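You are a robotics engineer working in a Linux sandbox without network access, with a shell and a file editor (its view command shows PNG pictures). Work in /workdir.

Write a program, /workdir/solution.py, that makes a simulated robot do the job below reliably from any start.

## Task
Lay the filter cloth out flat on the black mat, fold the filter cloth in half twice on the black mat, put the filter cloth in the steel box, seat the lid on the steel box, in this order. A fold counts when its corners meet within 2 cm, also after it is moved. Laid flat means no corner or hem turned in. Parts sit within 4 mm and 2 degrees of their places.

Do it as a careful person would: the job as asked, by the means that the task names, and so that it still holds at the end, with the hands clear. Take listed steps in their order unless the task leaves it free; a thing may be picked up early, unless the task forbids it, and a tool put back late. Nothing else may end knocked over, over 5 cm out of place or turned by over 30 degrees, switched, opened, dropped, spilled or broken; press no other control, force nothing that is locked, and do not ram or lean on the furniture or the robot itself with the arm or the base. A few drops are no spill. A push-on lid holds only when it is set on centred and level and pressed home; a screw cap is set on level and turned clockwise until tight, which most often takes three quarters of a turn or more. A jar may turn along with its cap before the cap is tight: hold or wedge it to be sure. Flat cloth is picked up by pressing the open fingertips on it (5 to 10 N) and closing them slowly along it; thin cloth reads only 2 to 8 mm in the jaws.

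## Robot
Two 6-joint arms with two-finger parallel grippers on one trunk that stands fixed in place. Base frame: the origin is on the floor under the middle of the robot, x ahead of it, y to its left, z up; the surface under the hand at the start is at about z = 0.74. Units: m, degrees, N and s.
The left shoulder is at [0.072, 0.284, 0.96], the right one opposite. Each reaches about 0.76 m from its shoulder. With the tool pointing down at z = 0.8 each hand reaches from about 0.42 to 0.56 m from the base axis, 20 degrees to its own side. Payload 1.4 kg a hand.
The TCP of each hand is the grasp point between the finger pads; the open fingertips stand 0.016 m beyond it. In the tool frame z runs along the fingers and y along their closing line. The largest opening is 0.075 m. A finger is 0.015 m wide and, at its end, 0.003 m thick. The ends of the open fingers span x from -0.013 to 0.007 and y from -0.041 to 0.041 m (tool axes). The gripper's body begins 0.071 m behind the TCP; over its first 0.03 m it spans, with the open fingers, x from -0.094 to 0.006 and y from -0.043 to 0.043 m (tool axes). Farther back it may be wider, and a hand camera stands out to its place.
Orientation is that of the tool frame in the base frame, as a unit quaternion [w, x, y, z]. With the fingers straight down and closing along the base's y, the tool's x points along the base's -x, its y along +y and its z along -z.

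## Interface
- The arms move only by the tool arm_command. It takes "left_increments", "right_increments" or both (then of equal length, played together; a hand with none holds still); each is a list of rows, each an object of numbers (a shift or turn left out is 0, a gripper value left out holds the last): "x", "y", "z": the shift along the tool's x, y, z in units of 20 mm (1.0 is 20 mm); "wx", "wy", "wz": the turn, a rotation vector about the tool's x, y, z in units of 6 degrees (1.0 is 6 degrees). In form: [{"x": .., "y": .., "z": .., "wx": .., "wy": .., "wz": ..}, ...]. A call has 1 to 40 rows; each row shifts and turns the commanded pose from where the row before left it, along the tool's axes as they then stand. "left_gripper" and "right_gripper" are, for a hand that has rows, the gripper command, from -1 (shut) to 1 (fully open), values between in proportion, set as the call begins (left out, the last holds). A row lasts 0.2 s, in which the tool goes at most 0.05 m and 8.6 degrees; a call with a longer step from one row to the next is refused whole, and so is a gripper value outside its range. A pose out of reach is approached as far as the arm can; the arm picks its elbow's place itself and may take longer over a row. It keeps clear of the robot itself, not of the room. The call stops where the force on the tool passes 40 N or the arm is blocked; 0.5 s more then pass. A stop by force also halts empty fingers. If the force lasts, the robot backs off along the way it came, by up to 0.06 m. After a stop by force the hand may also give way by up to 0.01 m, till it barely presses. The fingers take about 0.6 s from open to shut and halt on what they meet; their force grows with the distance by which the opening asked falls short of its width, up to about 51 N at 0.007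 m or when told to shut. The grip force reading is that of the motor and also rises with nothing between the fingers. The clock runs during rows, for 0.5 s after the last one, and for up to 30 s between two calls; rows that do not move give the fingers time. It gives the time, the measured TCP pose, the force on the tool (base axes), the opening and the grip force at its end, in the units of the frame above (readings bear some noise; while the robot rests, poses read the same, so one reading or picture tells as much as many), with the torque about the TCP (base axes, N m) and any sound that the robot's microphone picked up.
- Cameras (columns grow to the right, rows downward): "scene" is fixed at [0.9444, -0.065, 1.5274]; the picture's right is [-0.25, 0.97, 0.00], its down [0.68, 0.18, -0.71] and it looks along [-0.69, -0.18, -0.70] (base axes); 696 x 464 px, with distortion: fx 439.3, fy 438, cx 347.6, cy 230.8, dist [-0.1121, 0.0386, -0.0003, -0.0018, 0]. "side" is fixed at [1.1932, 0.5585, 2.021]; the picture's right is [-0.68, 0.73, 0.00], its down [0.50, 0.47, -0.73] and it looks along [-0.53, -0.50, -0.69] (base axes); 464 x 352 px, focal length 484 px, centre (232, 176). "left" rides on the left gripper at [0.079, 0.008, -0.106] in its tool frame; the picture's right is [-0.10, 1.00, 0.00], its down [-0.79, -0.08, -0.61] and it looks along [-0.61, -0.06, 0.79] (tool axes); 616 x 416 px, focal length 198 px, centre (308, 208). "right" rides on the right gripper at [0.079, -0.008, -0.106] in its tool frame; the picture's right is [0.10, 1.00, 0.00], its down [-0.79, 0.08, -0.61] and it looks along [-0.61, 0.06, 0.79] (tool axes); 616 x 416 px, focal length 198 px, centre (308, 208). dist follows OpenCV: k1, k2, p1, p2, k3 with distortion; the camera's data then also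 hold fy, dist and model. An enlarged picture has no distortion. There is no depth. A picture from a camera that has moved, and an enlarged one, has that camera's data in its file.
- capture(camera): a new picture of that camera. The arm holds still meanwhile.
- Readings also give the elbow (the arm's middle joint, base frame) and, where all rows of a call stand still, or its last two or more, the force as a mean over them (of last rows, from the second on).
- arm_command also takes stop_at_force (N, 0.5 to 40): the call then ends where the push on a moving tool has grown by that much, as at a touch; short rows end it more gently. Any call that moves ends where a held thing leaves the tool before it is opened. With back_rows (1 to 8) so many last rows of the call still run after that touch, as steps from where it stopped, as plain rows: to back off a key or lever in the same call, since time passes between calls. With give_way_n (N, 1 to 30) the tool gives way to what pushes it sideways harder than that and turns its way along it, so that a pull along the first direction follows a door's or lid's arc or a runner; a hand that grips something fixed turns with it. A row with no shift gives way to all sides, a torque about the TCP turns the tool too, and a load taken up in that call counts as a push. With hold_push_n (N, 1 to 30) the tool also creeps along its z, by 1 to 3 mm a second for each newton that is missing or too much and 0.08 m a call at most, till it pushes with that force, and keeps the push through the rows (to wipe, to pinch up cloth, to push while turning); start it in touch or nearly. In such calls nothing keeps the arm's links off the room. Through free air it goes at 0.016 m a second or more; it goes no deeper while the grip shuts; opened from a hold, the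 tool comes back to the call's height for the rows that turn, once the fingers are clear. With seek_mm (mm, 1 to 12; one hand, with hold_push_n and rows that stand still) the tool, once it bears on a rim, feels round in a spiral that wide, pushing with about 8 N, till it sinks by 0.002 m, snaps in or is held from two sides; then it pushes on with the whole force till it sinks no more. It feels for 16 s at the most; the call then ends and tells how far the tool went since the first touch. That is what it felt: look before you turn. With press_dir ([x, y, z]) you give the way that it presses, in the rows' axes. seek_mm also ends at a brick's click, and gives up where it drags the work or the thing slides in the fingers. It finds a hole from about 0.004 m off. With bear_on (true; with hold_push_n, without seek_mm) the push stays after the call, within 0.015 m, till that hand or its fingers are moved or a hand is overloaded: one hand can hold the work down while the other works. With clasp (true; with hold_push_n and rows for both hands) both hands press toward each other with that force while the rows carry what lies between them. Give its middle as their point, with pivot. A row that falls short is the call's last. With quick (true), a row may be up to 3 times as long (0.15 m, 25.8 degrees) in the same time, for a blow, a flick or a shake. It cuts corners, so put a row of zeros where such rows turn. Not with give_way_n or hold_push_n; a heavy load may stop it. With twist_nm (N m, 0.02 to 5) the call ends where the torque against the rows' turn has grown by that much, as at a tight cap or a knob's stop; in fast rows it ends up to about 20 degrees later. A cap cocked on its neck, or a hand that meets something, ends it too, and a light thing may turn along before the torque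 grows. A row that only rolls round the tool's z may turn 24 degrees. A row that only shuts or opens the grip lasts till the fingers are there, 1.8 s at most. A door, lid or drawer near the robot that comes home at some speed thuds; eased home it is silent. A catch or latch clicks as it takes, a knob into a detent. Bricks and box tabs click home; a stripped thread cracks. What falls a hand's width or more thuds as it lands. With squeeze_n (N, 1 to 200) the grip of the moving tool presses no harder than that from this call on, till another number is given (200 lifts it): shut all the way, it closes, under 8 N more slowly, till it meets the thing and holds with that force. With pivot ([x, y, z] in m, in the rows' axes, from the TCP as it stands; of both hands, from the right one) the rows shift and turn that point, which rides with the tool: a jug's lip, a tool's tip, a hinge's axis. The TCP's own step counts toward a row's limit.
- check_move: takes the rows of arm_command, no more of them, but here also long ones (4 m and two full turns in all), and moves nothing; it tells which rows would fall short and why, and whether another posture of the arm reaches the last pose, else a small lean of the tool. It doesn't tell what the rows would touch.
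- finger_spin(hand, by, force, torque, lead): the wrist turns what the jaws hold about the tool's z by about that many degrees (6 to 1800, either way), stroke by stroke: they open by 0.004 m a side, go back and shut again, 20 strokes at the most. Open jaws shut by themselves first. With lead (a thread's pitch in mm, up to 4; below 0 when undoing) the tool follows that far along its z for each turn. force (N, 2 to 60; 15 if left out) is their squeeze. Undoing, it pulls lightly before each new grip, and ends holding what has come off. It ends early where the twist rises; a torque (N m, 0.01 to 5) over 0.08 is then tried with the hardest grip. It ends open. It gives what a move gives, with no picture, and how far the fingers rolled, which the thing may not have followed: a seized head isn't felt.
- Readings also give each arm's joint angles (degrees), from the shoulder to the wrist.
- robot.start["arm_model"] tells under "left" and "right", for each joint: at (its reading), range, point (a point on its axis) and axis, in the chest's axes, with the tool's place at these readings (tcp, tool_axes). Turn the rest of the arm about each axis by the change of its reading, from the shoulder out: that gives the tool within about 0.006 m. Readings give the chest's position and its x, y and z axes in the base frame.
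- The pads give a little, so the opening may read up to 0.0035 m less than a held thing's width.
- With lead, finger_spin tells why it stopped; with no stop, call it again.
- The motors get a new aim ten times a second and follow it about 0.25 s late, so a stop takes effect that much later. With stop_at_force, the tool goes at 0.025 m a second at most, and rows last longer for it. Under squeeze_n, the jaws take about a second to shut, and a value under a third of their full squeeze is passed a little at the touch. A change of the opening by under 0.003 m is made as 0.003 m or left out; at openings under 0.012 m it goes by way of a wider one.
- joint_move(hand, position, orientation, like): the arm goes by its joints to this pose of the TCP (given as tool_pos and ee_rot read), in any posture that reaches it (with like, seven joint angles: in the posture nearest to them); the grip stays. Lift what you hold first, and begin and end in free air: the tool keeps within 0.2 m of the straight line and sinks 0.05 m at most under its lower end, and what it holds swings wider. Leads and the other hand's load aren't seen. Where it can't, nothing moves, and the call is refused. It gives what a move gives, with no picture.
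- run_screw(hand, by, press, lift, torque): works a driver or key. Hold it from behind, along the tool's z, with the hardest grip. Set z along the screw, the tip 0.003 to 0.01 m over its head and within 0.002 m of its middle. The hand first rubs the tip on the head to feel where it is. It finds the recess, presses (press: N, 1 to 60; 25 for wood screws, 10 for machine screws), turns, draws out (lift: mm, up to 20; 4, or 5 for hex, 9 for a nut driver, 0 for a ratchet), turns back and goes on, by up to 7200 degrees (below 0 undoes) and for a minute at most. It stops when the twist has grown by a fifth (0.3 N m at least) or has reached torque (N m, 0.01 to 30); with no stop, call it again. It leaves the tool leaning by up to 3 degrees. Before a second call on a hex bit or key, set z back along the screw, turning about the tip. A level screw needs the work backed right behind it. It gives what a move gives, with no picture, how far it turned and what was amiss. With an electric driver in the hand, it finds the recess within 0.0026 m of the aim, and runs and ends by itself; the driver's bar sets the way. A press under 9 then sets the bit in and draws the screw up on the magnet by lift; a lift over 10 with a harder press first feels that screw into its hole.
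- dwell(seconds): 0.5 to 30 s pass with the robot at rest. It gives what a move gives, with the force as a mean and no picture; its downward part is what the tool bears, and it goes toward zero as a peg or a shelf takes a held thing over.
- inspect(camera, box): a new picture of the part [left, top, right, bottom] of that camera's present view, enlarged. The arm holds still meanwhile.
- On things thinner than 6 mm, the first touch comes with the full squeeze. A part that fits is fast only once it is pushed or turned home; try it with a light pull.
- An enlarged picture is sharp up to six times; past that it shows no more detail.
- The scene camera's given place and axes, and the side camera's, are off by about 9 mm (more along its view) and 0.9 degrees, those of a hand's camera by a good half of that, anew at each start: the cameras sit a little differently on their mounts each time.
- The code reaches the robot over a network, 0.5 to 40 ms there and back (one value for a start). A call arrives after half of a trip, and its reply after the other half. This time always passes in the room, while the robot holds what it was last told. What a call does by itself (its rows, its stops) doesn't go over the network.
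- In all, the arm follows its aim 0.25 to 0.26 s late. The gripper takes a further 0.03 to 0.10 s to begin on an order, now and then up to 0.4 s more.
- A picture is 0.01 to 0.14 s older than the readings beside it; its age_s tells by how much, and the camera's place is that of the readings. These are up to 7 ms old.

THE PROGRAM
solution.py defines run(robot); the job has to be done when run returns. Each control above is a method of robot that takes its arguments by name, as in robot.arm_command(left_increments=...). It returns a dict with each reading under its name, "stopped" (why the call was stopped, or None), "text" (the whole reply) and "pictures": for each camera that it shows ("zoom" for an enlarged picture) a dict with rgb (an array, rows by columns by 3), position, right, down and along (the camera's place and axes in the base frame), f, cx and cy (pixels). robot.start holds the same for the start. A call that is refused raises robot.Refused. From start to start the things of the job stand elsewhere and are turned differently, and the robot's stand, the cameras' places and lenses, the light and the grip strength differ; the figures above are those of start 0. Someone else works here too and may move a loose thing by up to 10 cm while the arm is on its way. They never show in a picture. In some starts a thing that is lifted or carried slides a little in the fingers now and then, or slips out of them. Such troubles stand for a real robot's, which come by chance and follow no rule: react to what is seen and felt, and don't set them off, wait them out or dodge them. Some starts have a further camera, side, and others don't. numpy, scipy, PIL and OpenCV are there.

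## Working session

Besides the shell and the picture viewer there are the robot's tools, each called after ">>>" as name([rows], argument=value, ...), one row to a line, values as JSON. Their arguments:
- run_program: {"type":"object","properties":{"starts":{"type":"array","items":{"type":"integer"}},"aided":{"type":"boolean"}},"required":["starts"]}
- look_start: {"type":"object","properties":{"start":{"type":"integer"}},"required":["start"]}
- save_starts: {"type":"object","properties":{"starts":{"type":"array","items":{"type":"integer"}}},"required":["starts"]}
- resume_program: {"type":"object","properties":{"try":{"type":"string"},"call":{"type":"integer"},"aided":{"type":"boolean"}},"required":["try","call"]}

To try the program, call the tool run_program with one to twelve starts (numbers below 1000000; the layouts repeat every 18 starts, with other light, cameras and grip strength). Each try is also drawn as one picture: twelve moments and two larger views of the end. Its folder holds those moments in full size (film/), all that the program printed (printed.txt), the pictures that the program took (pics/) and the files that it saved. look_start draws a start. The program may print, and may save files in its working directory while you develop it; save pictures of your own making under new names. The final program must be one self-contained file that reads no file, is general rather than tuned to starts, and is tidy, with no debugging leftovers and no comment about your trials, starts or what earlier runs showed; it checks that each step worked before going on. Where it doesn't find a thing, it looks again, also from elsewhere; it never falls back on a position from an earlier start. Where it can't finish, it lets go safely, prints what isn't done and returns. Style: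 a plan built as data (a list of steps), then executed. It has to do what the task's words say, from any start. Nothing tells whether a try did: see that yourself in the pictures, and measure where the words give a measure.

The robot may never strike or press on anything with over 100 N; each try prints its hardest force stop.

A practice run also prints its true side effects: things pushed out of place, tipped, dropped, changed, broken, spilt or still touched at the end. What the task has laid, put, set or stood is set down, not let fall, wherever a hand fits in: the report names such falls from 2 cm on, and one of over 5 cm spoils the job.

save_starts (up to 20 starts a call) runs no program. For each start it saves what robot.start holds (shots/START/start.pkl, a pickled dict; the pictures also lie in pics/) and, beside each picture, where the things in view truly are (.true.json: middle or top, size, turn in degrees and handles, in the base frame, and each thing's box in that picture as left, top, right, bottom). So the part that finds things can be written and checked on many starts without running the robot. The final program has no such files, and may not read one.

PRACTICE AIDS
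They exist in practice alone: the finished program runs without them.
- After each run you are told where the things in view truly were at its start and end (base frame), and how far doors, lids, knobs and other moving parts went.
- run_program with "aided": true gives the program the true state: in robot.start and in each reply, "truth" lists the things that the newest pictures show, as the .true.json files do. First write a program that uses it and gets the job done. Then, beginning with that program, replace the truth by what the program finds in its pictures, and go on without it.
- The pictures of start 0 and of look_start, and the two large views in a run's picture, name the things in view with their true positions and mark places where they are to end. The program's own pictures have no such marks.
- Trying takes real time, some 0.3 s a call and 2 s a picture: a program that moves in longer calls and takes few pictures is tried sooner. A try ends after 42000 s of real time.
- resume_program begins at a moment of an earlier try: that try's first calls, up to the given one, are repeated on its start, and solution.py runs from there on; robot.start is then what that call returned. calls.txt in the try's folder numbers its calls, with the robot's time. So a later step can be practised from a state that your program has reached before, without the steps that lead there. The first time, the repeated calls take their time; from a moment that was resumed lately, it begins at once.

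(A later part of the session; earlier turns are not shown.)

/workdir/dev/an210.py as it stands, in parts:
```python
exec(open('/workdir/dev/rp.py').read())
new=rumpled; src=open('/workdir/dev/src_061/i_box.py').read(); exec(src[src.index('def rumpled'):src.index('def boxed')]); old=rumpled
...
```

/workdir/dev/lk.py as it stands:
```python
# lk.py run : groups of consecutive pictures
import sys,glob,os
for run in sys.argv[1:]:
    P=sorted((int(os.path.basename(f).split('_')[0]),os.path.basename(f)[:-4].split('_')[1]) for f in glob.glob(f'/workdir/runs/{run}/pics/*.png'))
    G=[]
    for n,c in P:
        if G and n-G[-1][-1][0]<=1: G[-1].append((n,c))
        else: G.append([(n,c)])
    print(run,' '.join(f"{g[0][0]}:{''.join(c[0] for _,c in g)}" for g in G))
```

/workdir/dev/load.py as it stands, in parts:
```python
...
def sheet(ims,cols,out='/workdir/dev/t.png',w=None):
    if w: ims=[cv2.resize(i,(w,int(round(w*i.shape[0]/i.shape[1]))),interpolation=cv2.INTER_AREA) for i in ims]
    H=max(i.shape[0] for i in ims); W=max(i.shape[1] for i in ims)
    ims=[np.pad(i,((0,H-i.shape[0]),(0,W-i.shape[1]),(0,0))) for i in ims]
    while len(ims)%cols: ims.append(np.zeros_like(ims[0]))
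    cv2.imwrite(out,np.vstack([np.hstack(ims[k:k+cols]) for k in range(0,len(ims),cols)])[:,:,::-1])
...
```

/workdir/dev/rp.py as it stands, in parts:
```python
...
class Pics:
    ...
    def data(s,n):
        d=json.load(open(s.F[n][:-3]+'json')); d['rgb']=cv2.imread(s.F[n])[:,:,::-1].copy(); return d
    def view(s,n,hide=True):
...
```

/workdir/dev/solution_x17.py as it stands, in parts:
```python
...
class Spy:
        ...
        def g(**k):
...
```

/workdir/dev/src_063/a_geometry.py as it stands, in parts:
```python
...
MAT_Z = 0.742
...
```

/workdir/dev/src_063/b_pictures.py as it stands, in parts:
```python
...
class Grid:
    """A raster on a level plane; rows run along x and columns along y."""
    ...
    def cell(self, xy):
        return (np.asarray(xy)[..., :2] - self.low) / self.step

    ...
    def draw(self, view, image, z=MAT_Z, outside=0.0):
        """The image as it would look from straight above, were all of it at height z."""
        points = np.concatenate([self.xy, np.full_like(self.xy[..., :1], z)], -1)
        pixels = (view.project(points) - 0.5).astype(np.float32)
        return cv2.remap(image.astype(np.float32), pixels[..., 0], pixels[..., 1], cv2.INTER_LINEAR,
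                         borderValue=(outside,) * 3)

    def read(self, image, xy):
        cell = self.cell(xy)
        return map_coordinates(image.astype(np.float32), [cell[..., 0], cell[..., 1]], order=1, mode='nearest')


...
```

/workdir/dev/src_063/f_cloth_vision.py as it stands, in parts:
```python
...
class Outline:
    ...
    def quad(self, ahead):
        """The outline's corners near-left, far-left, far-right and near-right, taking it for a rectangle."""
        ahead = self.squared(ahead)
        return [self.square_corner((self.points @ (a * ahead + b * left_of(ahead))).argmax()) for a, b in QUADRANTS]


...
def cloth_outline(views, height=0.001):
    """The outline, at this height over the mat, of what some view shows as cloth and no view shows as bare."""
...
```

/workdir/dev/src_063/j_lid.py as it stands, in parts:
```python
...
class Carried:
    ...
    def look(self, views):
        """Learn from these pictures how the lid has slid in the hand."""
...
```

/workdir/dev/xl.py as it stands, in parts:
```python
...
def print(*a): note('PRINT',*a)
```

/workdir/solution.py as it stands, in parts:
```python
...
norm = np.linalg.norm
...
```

>>> run_program(starts=[260,261,262,263,264,265,266,267,268,269])

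```text
start 260: the program ran to its end; ended at 634 s after 493 calls; force stops 0; side effects: none; picture: runs/065_start260/film.png
truly, at the start (base frame, m): filter cloth middle [0.433, 0.312, 0.757], its own corners [[0.473, 0.395, 0.742], [0.509, 0.26, 0.744], [0.479, 0.2, 0.743], [0.339, 0.329, 0.741]], 28% lying open; black mat top [0.48, 0.03, 0.742], turned -90.0 degrees; cloth box top [0.38, -0.287, 0.744], turned -90.0 degrees; steel lid middle [0.678, -0.251, 0.758], turned -132.0 degrees; steel box middle [0.38, -0.287, 0.765], turned -90.0 degrees
truly, at the end (base frame, m): filter cloth middle [0.369, -0.291, 0.752], its own corners [[0.433, -0.216, 0.746], [0.435, -0.216, 0.753], [0.439, -0.216, 0.758], [0.431, -0.211, 0.745]], 22% lying open; black mat top [0.48, 0.03, 0.742], turned -90.0 degrees; cloth box top [0.378, -0.287, 0.744], turned -91.0 degrees; steel lid middle [0.38, -0.288, 0.801], turned -91.0 degrees; steel box middle [0.378, -0.287, 0.765], turned -91.0 degrees
Done.

start 261: the program ran to its end; ended at 712 s after 562 calls; force stops 0; side effects: none; picture: runs/065_start261/film.png
truly, at the start (base frame, m): filter cloth middle [0.445, 0.262, 0.756], its own corners [[0.444, 0.374, 0.742], [0.499, 0.254, 0.782], [0.543, 0.158, 0.743], [0.38, 0.189, 0.743]], 33% lying open; black mat top [0.53, 0.03, 0.742], turned -90.0 degrees; cloth box top [0.43, -0.287, 0.744], turned -90.0 degrees; steel lid middle [0.73, -0.211, 0.758], turned -68.0 degrees; steel box middle [0.43, -0.287, 0.765], turned -90.0 degrees
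truly, at the end (base frame, m): filter cloth middle [0.422, -0.285, 0.749], its own corners [[0.499, -0.209, 0.752], [0.488, -0.213, 0.766], [0.491, -0.214, 0.759], [0.485, -0.217, 0.745]], 25% lying open; black mat top [0.53, 0.03, 0.742], turned -90.0 degrees; cloth box top [0.434, -0.287, 0.744], turned -90.0 degrees; steel lid middle [0.435, -0.289, 0.801], turned -90.0 degrees; steel box middle [0.434, -0.287, 0.765], turned -90.0 degrees
Done.

start 262: the program ran to its end; ended at 567 s after 484 calls; force stops 0; side effects: none; picture: runs/065_start262/film.png
truly, at the start (base frame, m): filter cloth middle [0.313, 0.327, 0.757], its own corners [[0.341, 0.419, 0.743], [0.387, 0.277, 0.741], [0.375, 0.209, 0.743], [0.198, 0.303, 0.741]], 27% lying open; black mat top [0.43, 0.03, 0.742], turned -90.0 degrees; cloth box top [0.33, -0.287, 0.744], turned -90.0 degrees; steel lid middle [0.639, -0.255, 0.758], turned 104.0 degrees; steel box middle [0.33, -0.287, 0.765], turned -90.0 degrees
truly, at the end (base frame, m): filter cloth middle [0.311, -0.275, 0.749], its own corners [[0.375, -0.195, 0.747], [0.374, -0.194, 0.745], [0.372, -0.188, 0.766], [0.381, -0.188, 0.754]], 27% lying open; black mat top [0.43, 0.03, 0.742], turned -90.0 degrees; cloth box top [0.327, -0.288, 0.744], turned -89.0 degrees; steel lid middle [0.328, -0.289, 0.801], turned 91.0 degrees; steel box middle [0.327, -0.288, 0.765], turned -89.0 degrees
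Done.

start 263: the program ran to its end; ended at 556 s after 395 calls; force stops 0; side effects: none; picture: runs/065_start263/film.png
truly, at the start (base frame, m): filter cloth middle [0.369, 0.231, 0.762], its own corners [[0.409, 0.295, 0.741], [0.392, 0.155, 0.743], [0.39, 0.112, 0.743], [0.322, 0.284, 0.741]], 23% lying open; black mat top [0.43, -0.02, 0.742], turned -90.0 degrees; cloth box top [0.33, -0.337, 0.744], turned -90.0 degrees; steel lid middle [0.581, -0.254, 0.758], turned -78.0 degrees; steel box middle [0.33, -0.337, 0.765], turned -90.0 degrees
truly, at the end (base frame, m): filter cloth middle [0.363, -0.352, 0.75], its own corners [[0.441, -0.285, 0.775], [0.437, -0.272, 0.758], [0.441, -0.282, 0.761], [0.441, -0.283, 0.749]], 25% lying open; black mat top [0.43, -0.02, 0.742], turned -90.0 degrees; steel lid middle [0.344, -0.339, 0.801], turned -90.0 degrees; steel box middle [0.342, -0.338, 0.765], turned -90.0 degrees
seat the lid on the box: the lid is not in the hand
Done.

start 264: the program ran to its end; ended at 368 s after 268 calls; force stops 0; side effects: none; picture: runs/065_start264/film.png
truly, at the start (base frame, m): filter cloth middle [0.421, 0.213, 0.758], its own corners [[0.411, 0.322, 0.744], [0.511, 0.198, 0.753], [0.506, 0.154, 0.751], [0.361, 0.16, 0.743]], 28% lying open; black mat top [0.48, -0.02, 0.742], turned -90.0 degrees; cloth box top [0.38, -0.337, 0.744], turned -90.0 degrees; steel lid middle [0.667, -0.355, 0.757], turned -13.0 degrees; steel box middle [0.38, -0.337, 0.765], turned -90.0 degrees
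truly, at the end (base frame, m): filter cloth middle [0.384, -0.337, 0.748], its own corners [[0.456, -0.26, 0.747], [0.457, -0.259, 0.745], [0.456, -0.259, 0.751], [0.459, -0.253, 0.747]], 26% lying open; black mat top [0.48, -0.02, 0.742], turned -90.0 degrees; cloth box top [0.382, -0.336, 0.744], turned -90.0 degrees; steel lid middle [0.384, -0.335, 0.801], turned 0.0 degrees; steel box middle [0.382, -0.336, 0.765], turned -90.0 degrees
seat the lid on the box: the lid is not in the hand
Done.

start 265: the program ran to its end; ended at 1267 s after 1043 calls; force stops 0; side effects: none; picture: runs/065_start265/film.png
truly, at the start (base frame, m): filter cloth middle [0.429, 0.252, 0.758], its own corners [[0.464, 0.34, 0.743], [0.502, 0.197, 0.741], [0.467, 0.133, 0.743], [0.354, 0.272, 0.741]], 25% lying open; black mat top [0.48, -0.02, 0.742], turned -90.0 degrees; cloth box top [0.38, -0.337, 0.744], turned -90.0 degrees; steel lid middle [0.643, -0.302, 0.758], turned -8.0 degrees; steel box middle [0.38, -0.337, 0.765], turned -90.0 degrees
truly, at the end (base frame, m): filter cloth middle [0.442, -0.008, 0.744], its own corners [[0.287, -0.168, 0.757], [0.588, -0.149, 0.753], [0.603, 0.15, 0.748], [0.289, 0.144, 0.743]], 98% lying open; black mat top [0.48, -0.02, 0.742], turned -90.0 degrees; cloth box top [0.38, -0.337, 0.744], turned -90.0 degrees; steel lid middle [0.646, -0.309, 0.758], turned -7.0 degrees; steel box middle [0.38, -0.337, 0.765], turned -90.0 degrees
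lay its corners flat: the cloth cannot be turned over
lay its corners flat: the cloth cannot be turned over
lay its corners flat: the cloth cannot be turned over
lay its corners flat: the cloth cannot be turned over
lay its corners flat: the cloth cannot be turned over
lay its corners flat: the cloth cannot be turned over
lay its corners flat: the cloth cannot be turned over
lay its corners flat: the cloth cannot be turned over
lay its corners flat: the cloth cannot be turned over
Not done: spread the cloth out; lay its corners flat; turn the cloth the right way; fold the cloth in half; fold the cloth in half again; put the cloth in the box; seat the lid on the box

start 266: the program ran to its end; ended at 434 s after 325 calls; force stops 0; side effects: none; picture: runs/065_start266/film.png
truly, at the start (base frame, m): filter cloth middle [0.302, 0.295, 0.757], its own corners [[0.348, 0.389, 0.743], [0.377, 0.239, 0.759], [0.358, 0.192, 0.741], [0.203, 0.298, 0.741]], 29% lying open; black mat top [0.43, -0.07, 0.742], turned -90.0 degrees; cloth box top [0.33, -0.387, 0.744], turned -90.0 degrees; steel lid middle [0.608, -0.395, 0.757], turned 176.0 degrees; steel box middle [0.33, -0.387, 0.765], turned -90.0 degrees
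truly, at the end (base frame, m): filter cloth middle [0.332, -0.399, 0.75], its own corners [[0.412, -0.33, 0.751], [0.409, -0.327, 0.75], [0.41, -0.334, 0.756], [0.412, -0.342, 0.76]], 25% lying open; black mat top [0.43, -0.07, 0.742], turned -90.0 degrees; cloth box top [0.337, -0.389, 0.744], turned -90.0 degrees; steel lid middle [0.339, -0.39, 0.801], turned 180.0 degrees; steel box middle [0.337, -0.389, 0.765], turned -90.0 degrees
Done.

start 267: the program ran to its end; ended at 1088 s after 728 calls; force stops 0; side effects: none; picture: runs/065_start267/film.png
truly, at the start (base frame, m): filter cloth middle [0.392, 0.264, 0.757], its own corners [[0.423, 0.333, 0.742], [0.46, 0.213, 0.741], [0.408, 0.143, 0.741], [0.335, 0.298, 0.741]], 22% lying open; black mat top [0.48, -0.07, 0.742], turned -90.0 degrees; cloth box top [0.38, -0.387, 0.744], turned -90.0 degrees; steel lid middle [0.644, -0.39, 0.757], turned 85.0 degrees; steel box middle [0.38, -0.387, 0.765], turned -90.0 degrees
truly, at the end (base frame, m): filter cloth middle [0.37, -0.395, 0.75], its own corners [[0.451, -0.325, 0.752], [0.456, -0.326, 0.745], [0.446, -0.333, 0.758], [0.462, -0.335, 0.756]], 25% lying open; black mat top [0.48, -0.07, 0.742], turned -90.0 degrees; cloth box top [0.38, -0.387, 0.744], turned -90.0 degrees; steel lid middle [0.38, -0.389, 0.801], turned 90.0 degrees; steel box middle [0.38, -0.387, 0.765], turned -90.0 degrees
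lay its corners flat: a corner was lost on the way
Done.

start 268: the program ran to its end; ended at 558 s after 444 calls; force stops 0; side effects: none; picture: runs/065_start268/film.png
truly, at the start (base frame, m): filter cloth middle [0.434, 0.249, 0.758], its own corners [[0.468, 0.357, 0.743], [0.511, 0.201, 0.761], [0.49, 0.14, 0.741], [0.357, 0.204, 0.741]], 29% lying open; black mat top [0.53, -0.07, 0.742], turned -90.0 degrees; cloth box top [0.43, -0.387, 0.744], turned -90.0 degrees; steel lid middle [0.686, -0.363, 0.758], turned -103.0 degrees; steel box middle [0.43, -0.387, 0.765], turned -90.0 degrees
truly, at the end (base frame, m): filter cloth middle [0.432, -0.391, 0.748], its own corners [[0.499, -0.31, 0.752], [0.497, -0.312, 0.763], [0.504, -0.315, 0.759], [0.503, -0.31, 0.745]], 26% lying open; black mat top [0.53, -0.07, 0.742], turned -90.0 degrees; cloth box top [0.429, -0.387, 0.744], turned -90.0 degrees; steel lid middle [0.43, -0.387, 0.801], turned -90.0 degrees; steel box middle [0.429, -0.387, 0.765], turned -90.0 degrees
seat the lid on the box: the lid is not in the hand
Done.

start 269: the program ran to its end; ended at 396 s after 298 calls; force stops 0; side effects: none; picture: runs/065_start269/film.png
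truly, at the start (base frame, m): filter cloth middle [0.4, 0.304, 0.757], its own corners [[0.391, 0.382, 0.743], [0.477, 0.292, 0.741], [0.479, 0.2, 0.743], [0.255, 0.291, 0.741]], 29% lying open; black mat top [0.48, 0.03, 0.742], turned -90.0 degrees; cloth box top [0.38, -0.287, 0.744], turned -90.0 degrees; steel lid middle [0.642, -0.254, 0.758], turned -76.0 degrees; steel box middle [0.38, -0.287, 0.765], turned -90.0 degrees
truly, at the end (base frame, m): filter cloth middle [0.37, -0.275, 0.749], its own corners [[0.446, -0.201, 0.75], [0.455, -0.2, 0.745], [0.449, -0.201, 0.747], [0.452, -0.202, 0.748]], 26% lying open; black mat top [0.48, 0.03, 0.742], turned -90.0 degrees; cloth box top [0.383, -0.287, 0.744], turned -90.0 degrees; steel lid middle [0.384, -0.288, 0.801], turned -90.0 degrees; steel box middle [0.383, -0.287, 0.765], turned -90.0 degrees
Done.
```

```bash
cd /workdir; cmp solution.py dev/final_063.py && echo same; python3 - <<'E'
import numpy as np, itertools
R={260:([[0.433,-0.216,0.746],[0.435,-0.216,0.753],[0.439,-0.216,0.758],[0.431,-0.211,0.745]],(0.38,-0.288,-91),(0.378,-0.287,-91),(0.38,-0.287)),
261:([[0.499,-0.209,0.752],[0.488,-0.213,0.766],[0.491,-0.214,0.759],[0.485,-0.217,0.745]],(0.435,-0.289,-90),(0.434,-0.287,-90),(0.43,-0.287)),
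262:([[0.375,-0.195,0.747],[0.374,-0.194,0.745],[0.372,-0.188,0.766],[0.381,-0.188,0.754]],(0.328,-0.289,91),(0.327,-0.288,-89),(0.33,-0.287)),
263:([[0.441,-0.285,0.775],[0.437,-0.272,0.758],[0.441,-0.282,0.761],[0.441,-0.283,0.749]],(0.344,-0.339,-90),(0.342,-0.338,-90),(0.33,-0.337)),
264:([[0.456,-0.26,0.747],[0.457,-0.259,0.745],[0.456,-0.259,0.751],[0.459,-0.253,0.747]],(0.384,-0.335,0),(0.382,-0.336,-90),(0.38,-0.337)),
266:([[0.412,-0.33,0.751],[0.409,-0.327,0.75],[0.41,-0.334,0.756],[0.412,-0.342,0.76]],(0.339,-0.39,180),(0.337,-0.389,-90),(0.33,-0.387)),
267:([[0.451,-0.325,0.752],[0.456,-0.326,0.745],[0.446,-0.333,0.758],[0.462,-0.335,0.756]],(0.38,-0.389,90),(0.38,-0.387,-90),(0.38,-0.387)),
268:([[0.499,-0.31,0.752],[0.497,-0.312,0.763],[0.504,-0.315,0.759],[0.503,-0.31,0.745]],(0.43,-0.387,-90),(0.429,-0.387,-90),(0.43,-0.387)),
269:([[0.446,-0.201,0.75],[0.455,-0.2,0.745],[0.449,-0.201,0.747],[0.452,-0.202,0.748]],(0.384,-0.288,-90),(0.383,-0.287,-90),(0.38,-0.287))}
for k,(C,l,b,b0) in R.items():
    C=np.array(C)*1e3; P=list(itertools.combinations(C,2))
    print(k,'corners xy %.0f  3d %.0f'%(max(np.linalg.norm((p-q)[:2]) for p,q in P),max(np.linalg.norm(p-q) for p,q in P)),
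      'lid off %.1f mm %d deg'%(1e3*np.hypot(l[0]-b[0],l[1]-b[1]),(l[2]-b[2]+45)%90-45),'box moved %.0f'%(1e3*np.hypot(b[0]-b0[0],b[1]-b0[1])),
      'corner in box',np.abs(C[:,:2]-1e3*np.array(b[:2])).max().round())
E
grep -n "^BOX_HALF\|BOX_HALF,\|BOX_RIM =" src/*.py | head -3; python3 dev/lk.py 065_start265
```

```text
same
260 corners xy 9  3d 16 lid off 2.2 mm 0 deg box moved 2 corner in box 76.0
261 corners xy 16  3d 22 lid off 2.2 mm 0 deg box moved 4 corner in box 78.0
262 corners xy 9  3d 22 lid off 1.4 mm 0 deg box moved 3 corner in box 100.0
263 corners xy 14  3d 26 lid off 2.2 mm 0 deg box moved 12 corner in box 99.0
264 corners xy 8  3d 8 lid off 2.2 mm 0 deg box moved 2 corner in box 83.0
266 corners xy 15  3d 18 lid off 2.2 mm 0 deg box moved 7 corner in box 75.0
267 corners xy 16  3d 18 lid off 2.0 mm 0 deg box moved 0 corner in box 82.0
268 corners xy 8  3d 19 lid off 1.0 mm 0 deg box moved 1 corner in box 77.0
269 corners xy 9  3d 10 lid off 1.4 mm 0 deg box moved 3 corner in box 87.0
src/f_steel_vision.py:5:BOX_HALF, BOX_RIM = 0.1015, 0.048
src/f_steel_vision.py:128:    return fit_square(views, Square(middle, yaw, BOX_HALF, BOX_RIM), rim_offset, share=share)
src/f_steel_vision.py:159:    square, score = search_square(hide(views, lid), BOX_HALF, BOX_RIM, rad(np.arange(-45, 45, 3)), -2 * taken)
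065_start265 0:lrss 2:lr 6:lr 9:lr 13:lr 16:zzlzrz 24:lrzzzz 32:l 48:lrzzzz 56:lr 75:lrzzzz 83:lr 103:lrzzzz 110:lr 128:lrzzzz 136:lr 153:lrzzzzzzzzzzzzz 169:zzzzzzz 177:l 190:lrzzzzzzzzzzzzzzzzzzzz 213:lr 230:lrzzzzzzzzzzzzzzzzzzzz 254:r 266:lrzzzzzzzzzzzzzzzzzzzz 289:r 294:r 298:r 305:l 309:l 313:l 317:l 321:l 341:lrzzzz 348:lr 358:l 361:zz 367:lrzzzz 374:l 387:lrzzzz 394:l 407:lrzzzz 414:lr 427:l 444:lrzzzz 451:lr 470:lrzzzz 478:lr 494:lrzzzz 501:l 514:lrzzzz 521:lr 541:lrzzzz 548:lr 563:lrzzzz 570:lr 585:lrzzzz 592:l 604:lrzzzz 612:lr 627:lrzzzzzzzzzzzzzzzzzzzz 650:lr 669:lrzzzzzzzzzzzzzzzzzzzz 692:r 704:lrzzzzzzzzzzzzzzzzzzzz 727:r 738:lrzzzzzzzzzzzzzzzzzzzz 762:lr 765:lrzzzzzzzzzzzzzzzzzzzz 788:lr 791:lrzzzzzzzzzzzzzzzzzzzz 814:lr 817:lrzzzzzzzzzzzzzzzzzzzz 840:lr 853:r 857:lrzzzzzzzzzzzzzzzzzzzz 880:lr 883:lrzzzzzzzzzzzzzzzzzzzz 906:lr 909:lrzzzzzzzzzzzzzzzzzzzz 933:lr 936:lrzzzzzzzzzzzzzzzzzzzz 959:lr 962:lrzzzzzzzzzzzzzzzzzzzz 985:lr 1000:r 1012:r 1016:lrzzzzzzzzzzzzzzzzzzzz 1039:lr 1057:lrzzzz 1065:lr 1077:r 1094:lrzzzz
```

>>> save_starts(starts=[260,261,262,263,264,265,266,267,268,269])

```text
shots/260: start.pkl, pics/000_scene.true.json, pics/000_right.true.json, pics/000_left.true.json, pics/000_side.true.json
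shots/261: start.pkl, pics/000_scene.true.json, pics/000_right.true.json, pics/000_left.true.json, pics/000_side.true.json
shots/262: start.pkl, pics/000_scene.true.json, pics/000_right.true.json, pics/000_left.true.json, pics/000_side.true.json
shots/263: start.pkl, pics/000_scene.true.json, pics/000_right.true.json, pics/000_left.true.json, pics/000_side.true.json
shots/264: start.pkl, pics/000_scene.true.json, pics/000_right.true.json, pics/000_left.true.json, pics/000_side.true.json
shots/265: start.pkl, pics/000_scene.true.json, pics/000_right.true.json, pics/000_left.true.json, pics/000_side.true.json
shots/266: start.pkl, pics/000_scene.true.json, pics/000_right.true.json, pics/000_left.true.json, pics/000_side.true.json
shots/267: start.pkl, pics/000_scene.true.json, pics/000_right.true.json, pics/000_left.true.json, pics/000_side.true.json
shots/268: start.pkl, pics/000_scene.true.json, pics/000_right.true.json, pics/000_left.true.json, pics/000_side.true.json
shots/269: start.pkl, pics/000_scene.true.json, pics/000_right.true.json, pics/000_left.true.json, pics/000_side.true.json
```

View /workdir/runs/065_start265/film.png

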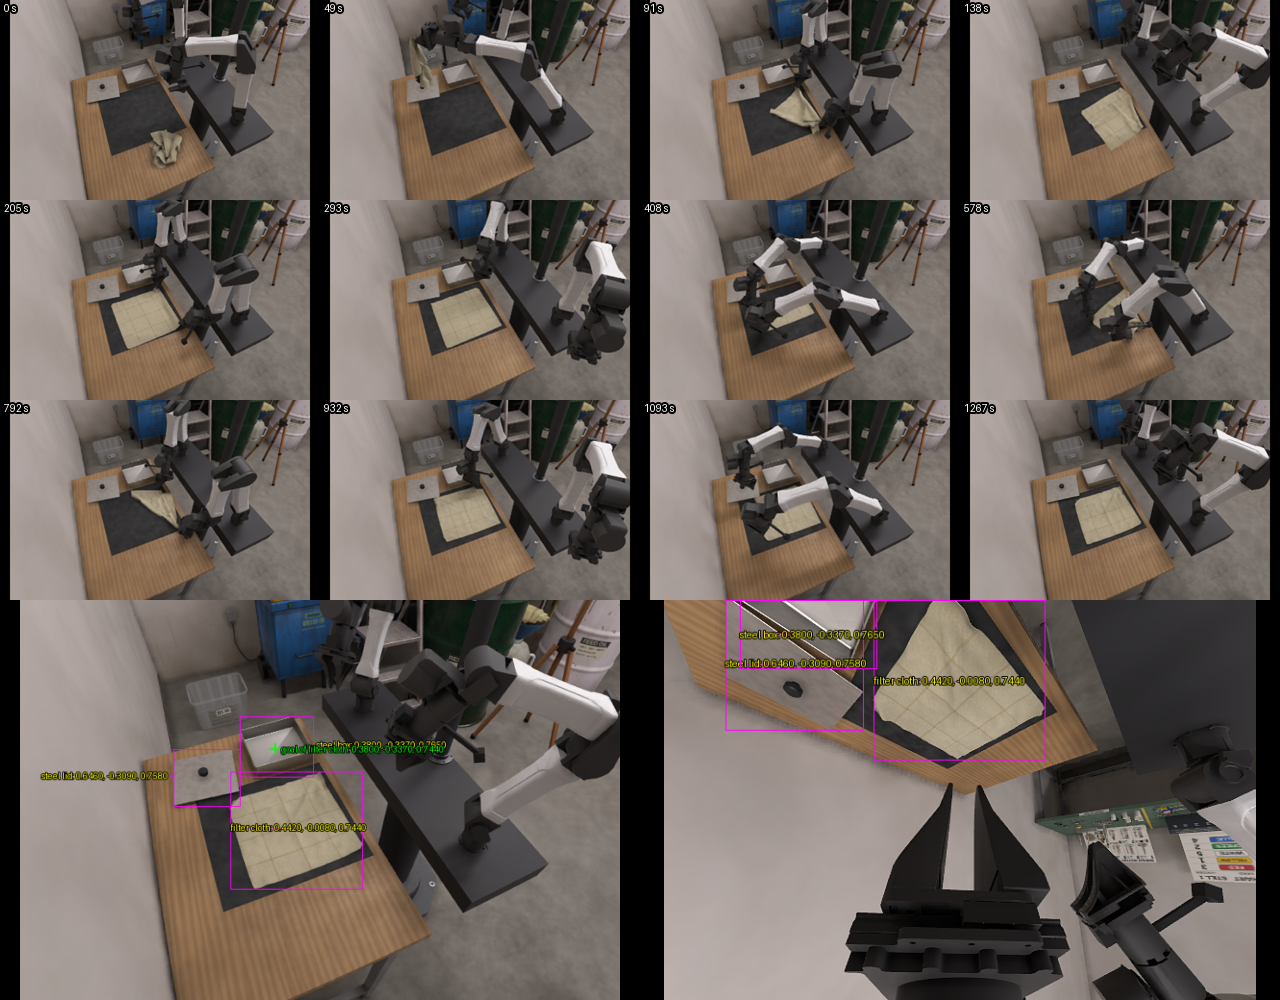

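```bash
cd /workdir; python3 dev/lk.py 065_start26{0,1,2,3,4,6,7,8,9} | sed -E 's/z{15,}/Z/g' | awk '{n=NF; s=$1; for(i=(n>34?n-33:2);i<=n;i++) s=s" "$i; print s}'; cat dev/sh3.py
```

```text
065_start260 222:zz 226:zz 232:lrzzzz 239:l 253:lrzzzz 260:l 274:lrzzzz 281:lr 300:lrzzzz 307:lr 325:lrZ 348:r 360:lrZ 384:r 388:r 392:r 396:r 400:r 407:l 411:l 415:l 437:lrzzzz 445:lr 454:l 458:zz 464:lrzzzz 471:r 486:lrzz 491:zzlzr 503:zzlz 508:zzlz 525:lrzz 530:rz 533:rzzzlz
065_start261 232:lrZ 255:r 268:lrZ 291:lr 311:lrzzzz 318:lr 338:lrZ 361:r 373:lrZ 397:lr 417:lrZ 440:l 444:l 448:l 455:r 459:r 463:r 467:r 472:r 492:lrzzzz 499:lr 515:r 523:r 527:zz 532:zz 538:lrzzzz 545:r 558:lrzz 563:zzlzr 575:zzlz 580:zzlz 596:lrzz 601:rz 604:rzzzlz
065_start262 147:lrzzzzz 155:Z 171:l 184:lrZ 208:l 220:lrZ 245:lr 262:lrZ 285:lr 302:lrZ 326:l 338:lrZ 361:l 365:l 370:l 374:l 378:l 385:r 389:r 393:r 414:lrzzzz 422:lr 431:r 435:zz 441:zz 449:lrzzzz 456:r 473:lrzz 478:zzlzr 490:zzlz 495:zzlz 512:lrzz 517:rz 520:rzzzlz
065_start263 129:lrzzzz 137:lr 160:lrzzzz 168:l 182:lrzzzz 189:lr 207:lrZ 231:r 235:r 239:r 243:r 248:r 254:l 259:l 263:l 267:l 288:lrzzzz 295:lr 298:r 314:l 323:l 327:zz 332:zz 338:lrzzzz 345:r 360:lrzz 365:zzlzr 380:lrzz 385:zzlzr 398:zzlz 403:zzlz 424:lrzz 429:rz 432:rzzzlz
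065_start264 2:lr 6:lr 9:lr 13:lr 16:zzlzrz 24:lrzzzz 32:l 48:lrzzzz 56:lr 75:lrzzzz 83:lr 102:lrZ 126:r 130:r 135:r 139:r 147:l 151:l 175:lrzzzz 183:lr 196:l 200:zz 205:zz 210:lrzzzz 218:r 234:lrzz 239:zzlzr 252:lrzz 258:zzlzr 268:zzlz 273:zzlz 289:lrzz 295:rz 298:rzzzlz
065_start266 24:lrzzzz 32:l 52:lrzzzz 60:lr 83:lrzzzz 91:lr 110:lrzzzz 117:lr 135:lrzzzzzzzzz 147:zzzzzzzzzzz 159:l 172:lrZ 196:l 200:l 204:l 211:r 216:r 220:r 224:r 228:r 252:lrzzzz 259:lr 269:r 272:zz 277:zz 286:lrzzzz 293:r 307:lrzz 312:zzlzr 325:zzlz 330:zzlz 350:lrzz 355:rz 359:rzzzlz
065_start267 455:l 468:lrzzzz 475:l 489:lrzzzz 496:l 509:lrzzzz 516:l 528:lrzzzz 536:lr 552:lrzzzz 559:lr 575:lrZ 598:l 610:lrZ 633:l 637:l 643:r 647:r 651:r 656:r 675:lrzzzz 682:lr 692:r 696:zz 699:zz 707:lrzzzz 714:r 730:lrzz 735:zzlzr 746:zzlz 751:zzlz 770:lrzz 775:rz 778:rzzzlz
065_start268 165:lrZ 189:l 201:lrZ 221:zzz 225:lr 242:lrZ 266:r 278:lrZ 301:r 306:r 310:r 314:r 318:r 325:l 329:l 333:l 338:l 342:l 362:lrzzzz 370:lr 379:l 383:zz 388:zz 393:lrzzzz 400:r 416:lrzz 421:zzlzr 436:lrzz 442:zzlzr 452:zzlz 457:zzlz 475:lrzz 480:rz 483:rzzzlz
065_start269 13:lr 16:zzlzrz 24:lrzzzz 32:l 48:lrzzzz 56:lr 75:lrzzzz 83:lr 104:lrZ 128:lr 145:lrzzzzz 153:Z 169:l 174:l 178:l 185:r 190:r 194:r 198:r 203:r 223:lrzzzz 230:lr 240:r 245:zz 250:zz 257:lrzzzz 264:r 278:lrzz 283:zzlzr 295:zzlz 301:zzlz 320:lrzz 325:rz 328:rzzzlz
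# sh3.py cols w run:a-b[:cams] ... pictures from pics/
import sys,glob,json,cv2,numpy as np,os
cols,w=int(sys.argv[1]),int(sys.argv[2]); ims=[]
for a in sys.argv[3:]:
    run,ns,*flt=a.split(':')
    T={int(l.split()[0]):l.split()[1] for l in open(f'/workdir/runs/{run}/calls.txt')}
    for n in [k for p in ns.split(',') for k in range(int(p.split('-')[0]),int(p.split('-')[-1])+1)]:
        for f in sorted(glob.glob(f'/workdir/runs/{run}/pics/{n:03d}_*.png')):
            cam=os.path.basename(f)[:-4].split('_')[1]
            if flt and cam not in flt[0].split(','): continue
            im=cv2.imread(f); im=cv2.resize(im,(w,int(w*im.shape[0]/im.shape[1])),interpolation=cv2.INTER_AREA)[:int(w*.75)]
            cv2.putText(im,f"{run[-3:]} {n} {cam} {T.get(n)}",(4,16),0,.5,(0,255,255),2); ims.append(im)
H=max(i.shape[0] for i in ims); ims=[np.pad(i,((0,H-i.shape[0]),(0,0),(0,0))) for i in ims]
while len(ims)%cols: ims.append(np.zeros_like(ims[0]))
cv2.imwrite('/workdir/dev/t.png',np.vstack([np.hstack(ims[k:k+cols]) for k in range(0,len(ims),cols)])); print(len(ims))
```

```bash
cd /workdir; cat > dev/an211.py <<'E'
exec(open('/workdir/dev/rp.py').read())
R={260:(360,437,464,486),261:(417,492,538,558),262:(338,414,449,473),263:(207,288,338,360),264:(102,175,210,234),266:(172,252,286,307),267:(610,675,707,730),268:(278,362,393,416),269:(145,223,257,278)}
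k0=int(sys.argv[1]); out={}
for k,ns in list(R.items())[k0::2]:
    P=Pics(f'065_start{k}'); col=[]
    v=P.view(ns[0]+4,False); g=Grid((-.24,-.24),(.24,.24),.0024); col.append(g.draw(v,v.rgb,MAT_Z+.001))
    v=P.view(ns[1]+4,False); col.append(g.draw(v,v.rgb,MAT_Z+.001))
    v=P.view(ns[2]+4,False); o=cloth_outline([v]); g=Grid(o.middle-.11,o.middle+.11,.0011); col.append(g.draw(v,v.rgb,MAT_Z+.008))
    v=P.view(ns[2]+5,False); col.append(g.draw(v,v.rgb,MAT_Z+.008))
    for m in (2,3):
        v=P.view(ns[3]+m,False); g=Grid((-.23,-.447),(.03,-.187),.0013); col.append(g.draw(v,v.rgb,MAT_Z+.02))
    col=[np.ascontiguousarray(c[:200,:200].astype(np.uint8)) for c in col]; cv2.putText(col[0],str(k),(3,14),0,.5,(255,255,0),1); out[k]=np.vstack(col)
pickle.dump(out,open(f'/workdir/dev/ver{k0}.pkl','wb'))
E
python3 dev/an211.py 0 & python3 dev/an211.py 1; wait; python3 - <<'E'
import pickle,numpy as np,cv2
o={**pickle.load(open('/workdir/dev/ver0.pkl','rb')),**pickle.load(open('/workdir/dev/ver1.pkl','rb'))}
cv2.imwrite('/workdir/dev/t.png',np.hstack([o[k] for k in sorted(o)])[:,:,::-1])
E
```

```text
(no output)
```

View /workdir/dev/t.png

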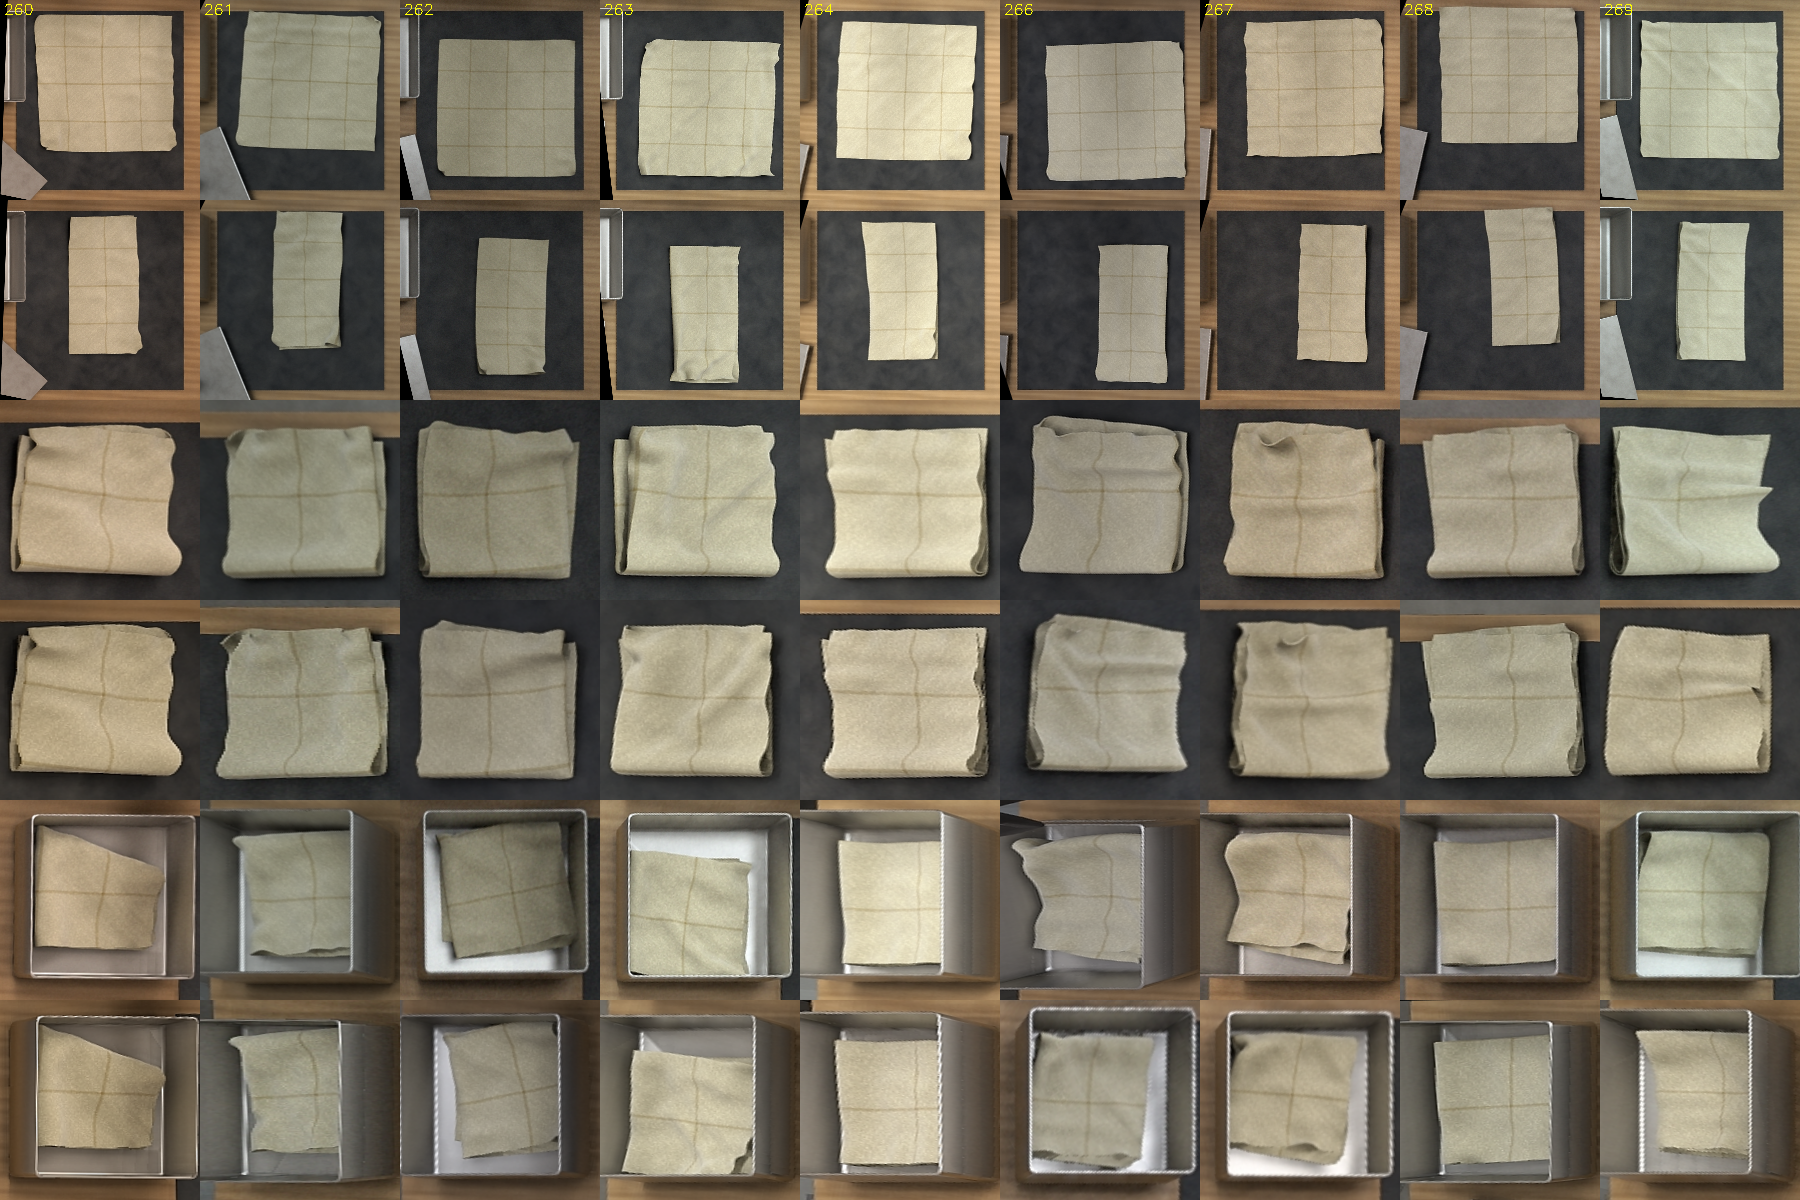

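```bash
cd /workdir; cat > dev/an212.py <<'E'
exec(open('/workdir/dev/rp.py').read())
P=Pics('065_start265'); ims=[]
for n in (341,367,627,738,765,857,936,1016):
    V=P.look(n); o=cloth_outline(V); g=Grid((-.25,-.27),(.25,.23),.0013); v=V[2]
    im=np.ascontiguousarray(g.draw(v,v.rgb,MAT_Z+.001).astype(np.uint8))
    cv2.polylines(im,[np.int32(np.round(g.cell(o.points)[:,::-1]))],True,(0,255,0),1)
    q=o.quad(np.array([1.,0]))
    for c in q: cv2.circle(im,tuple(int(k) for k in g.cell(c.xy)[::-1]),3,(255,0,0),1)
    cv2.putText(im,f'{n}',(3,14),0,.5,(255,255,0),1); ims.append(im)
    print(n,'blunt',[round(c.blunt*1e3) for c in q],'sides',np.round(np.array(cv2.minAreaRect(np.float32(o.points))[1])*1e3),'area',round(o.area,4))
for n in (762,763,788,789,814,815,880,881):
    ims.append(cv2.resize(P.data(n)['rgb'],(385,260),interpolation=cv2.INTER_AREA))
sheet(ims,4)
E
python3 dev/an212.py; grep -n "^def take" -A42 src/g_cloth_hands.py; grep -n "^def lid_aside" -A12 src/j_lid.py
```

```text
341 blunt [5, 1, 3, 0] sides [331. 161.] area 0.0514
367 blunt [23, 6, 6, 0] sides [170. 163.] area 0.0248
627 blunt [6, 1, 13, 0] sides [325. 319.] area 0.1004
738 blunt [0, 9, 0, 30] sides [332. 331.] area 0.1038
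765 blunt [0, 9, 0, 30] sides [332. 327.] area 0.1037
857 blunt [1, 14, 0, 31] sides [333. 327.] area 0.1035
936 blunt [2, 14, 0, 29] sides [334. 328.] area 0.1035
1016 blunt [2, 15, 4, 30] sides [328. 326.] area 0.1034
282:def take(rig, scoops, within=0.025):
283-    """Look closely, set the open fingers down and sweep the cloth up; whether all hands hold it."""
284-    idle = {hand: park_pose(hand) for hand in rig.hands if all(s.hand is not hand for s in scoops) and hand.opening}
285-    for tried, steeper in enumerate((1.0, 1.4, 0.5)):
286-        if not rig.travel({s.hand: s.pose(HOVER) for s in scoops} | idle, openings={s.hand: s.opening for s in scoops}):
287-            return False
288-        idle = {}
289-        for scoop in scoops:
290-            scoop.step *= steeper
291-            if not scoop.aimed(rig.look(scoop.hand.name), within + 0.01 * tried):
292-                note('aim failed')
293-                return False
294-        touch_down(rig, scoops)
295-        note(*[f'press {s.hand.name[0]} {(s.xy * 1e3).round()} in {np.degrees(heading(s.inward)):.0f} face {np.degrees(s.facing):.0f} tilt {np.degrees(s.tilt):.0f} z{(s.hand.tip[2] - MAT_Z) * 1e3:.0f} off {s.miss() @ s.bisector * 1e3:.0f},{s.miss() @ left_of(s.bisector) * 1e3:.0f} step {s.step * 1e3:.1f} |' for s in scoops])
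296-        stage_scoop('down', scoops)
297-        sweep(rig, scoops)
298-        stage_scoop('held', scoops)
299-        scoops = [s for s in scoops if s.hand.width < s.thinnest]
300-        if not scoops:
301-            return True
302-        rig.line({s.hand: [s.pose(0.008, s.home, 1)] for s in scoops}, speed=0.05)
303-        let_go(rig, [scoop.hand for scoop in scoops])
304-    return False
305-
306-
307-def left_behind(rig, scoop, beyond):
308-    """Whether a layer sticks out so far beyond the outer finger, now that the hand has lifted the corner."""
309-    view, (tip, axes) = rig.glance(scoop.hand), scoop.hand.pose()
310-    outer = -axes[:, 1] * np.sign(scoop.axes[:2, 1] @ scoop.inward)
311-    edge = largest_patch(cloth_pixels(view))[0][:, ::-1]
312-    stage_left(scoop, ((view.rays(edge) - unit(tip - view.place)) @ outer).max(initial=0))
313-    return ((view.rays(edge) - unit(tip - view.place)) @ outer > beyond).sum() > 5
314-
315-
316-def lay_back(rig, scoops):
317-    """Put scooped corners back where they lay."""
318-    rig.line({s.hand: [s.pose(0.035, s.pinch, 1), s.pose(0.01, s.home, 1)] for s in scoops}, speed=0.1)
319-    let_go(rig, [scoop.hand for scoop in scoops])
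320-
321-
322-def let_go(rig, hands, opening=0.018):
323-    """Open the fingers a little and draw them back off the cloth."""
324-    rig.grip(dict.fromkeys(hands, opening), rows=2)
164:def lid_aside(job):
165-    site = Square(job.site.middle, heading(job.site.ahead), CLOTH_SIDE / 2)
166-    corners = job.lid.corners()
167-    return site.outside(np.linspace(corners, np.roll(corners, 1, 0), 20)).min() > 0.022
168-
169-
170-def park_lid(job):
171-    place = parking_place(job)
172-    take_lid(job, [place]).set_down(job.rig, place)
173-
174-
175-def bring_over_box(job, carried, beside):
176-    """Measure the box with the lid held beside it, and carry the lid over it; again if the box moves meanwhile."""
```

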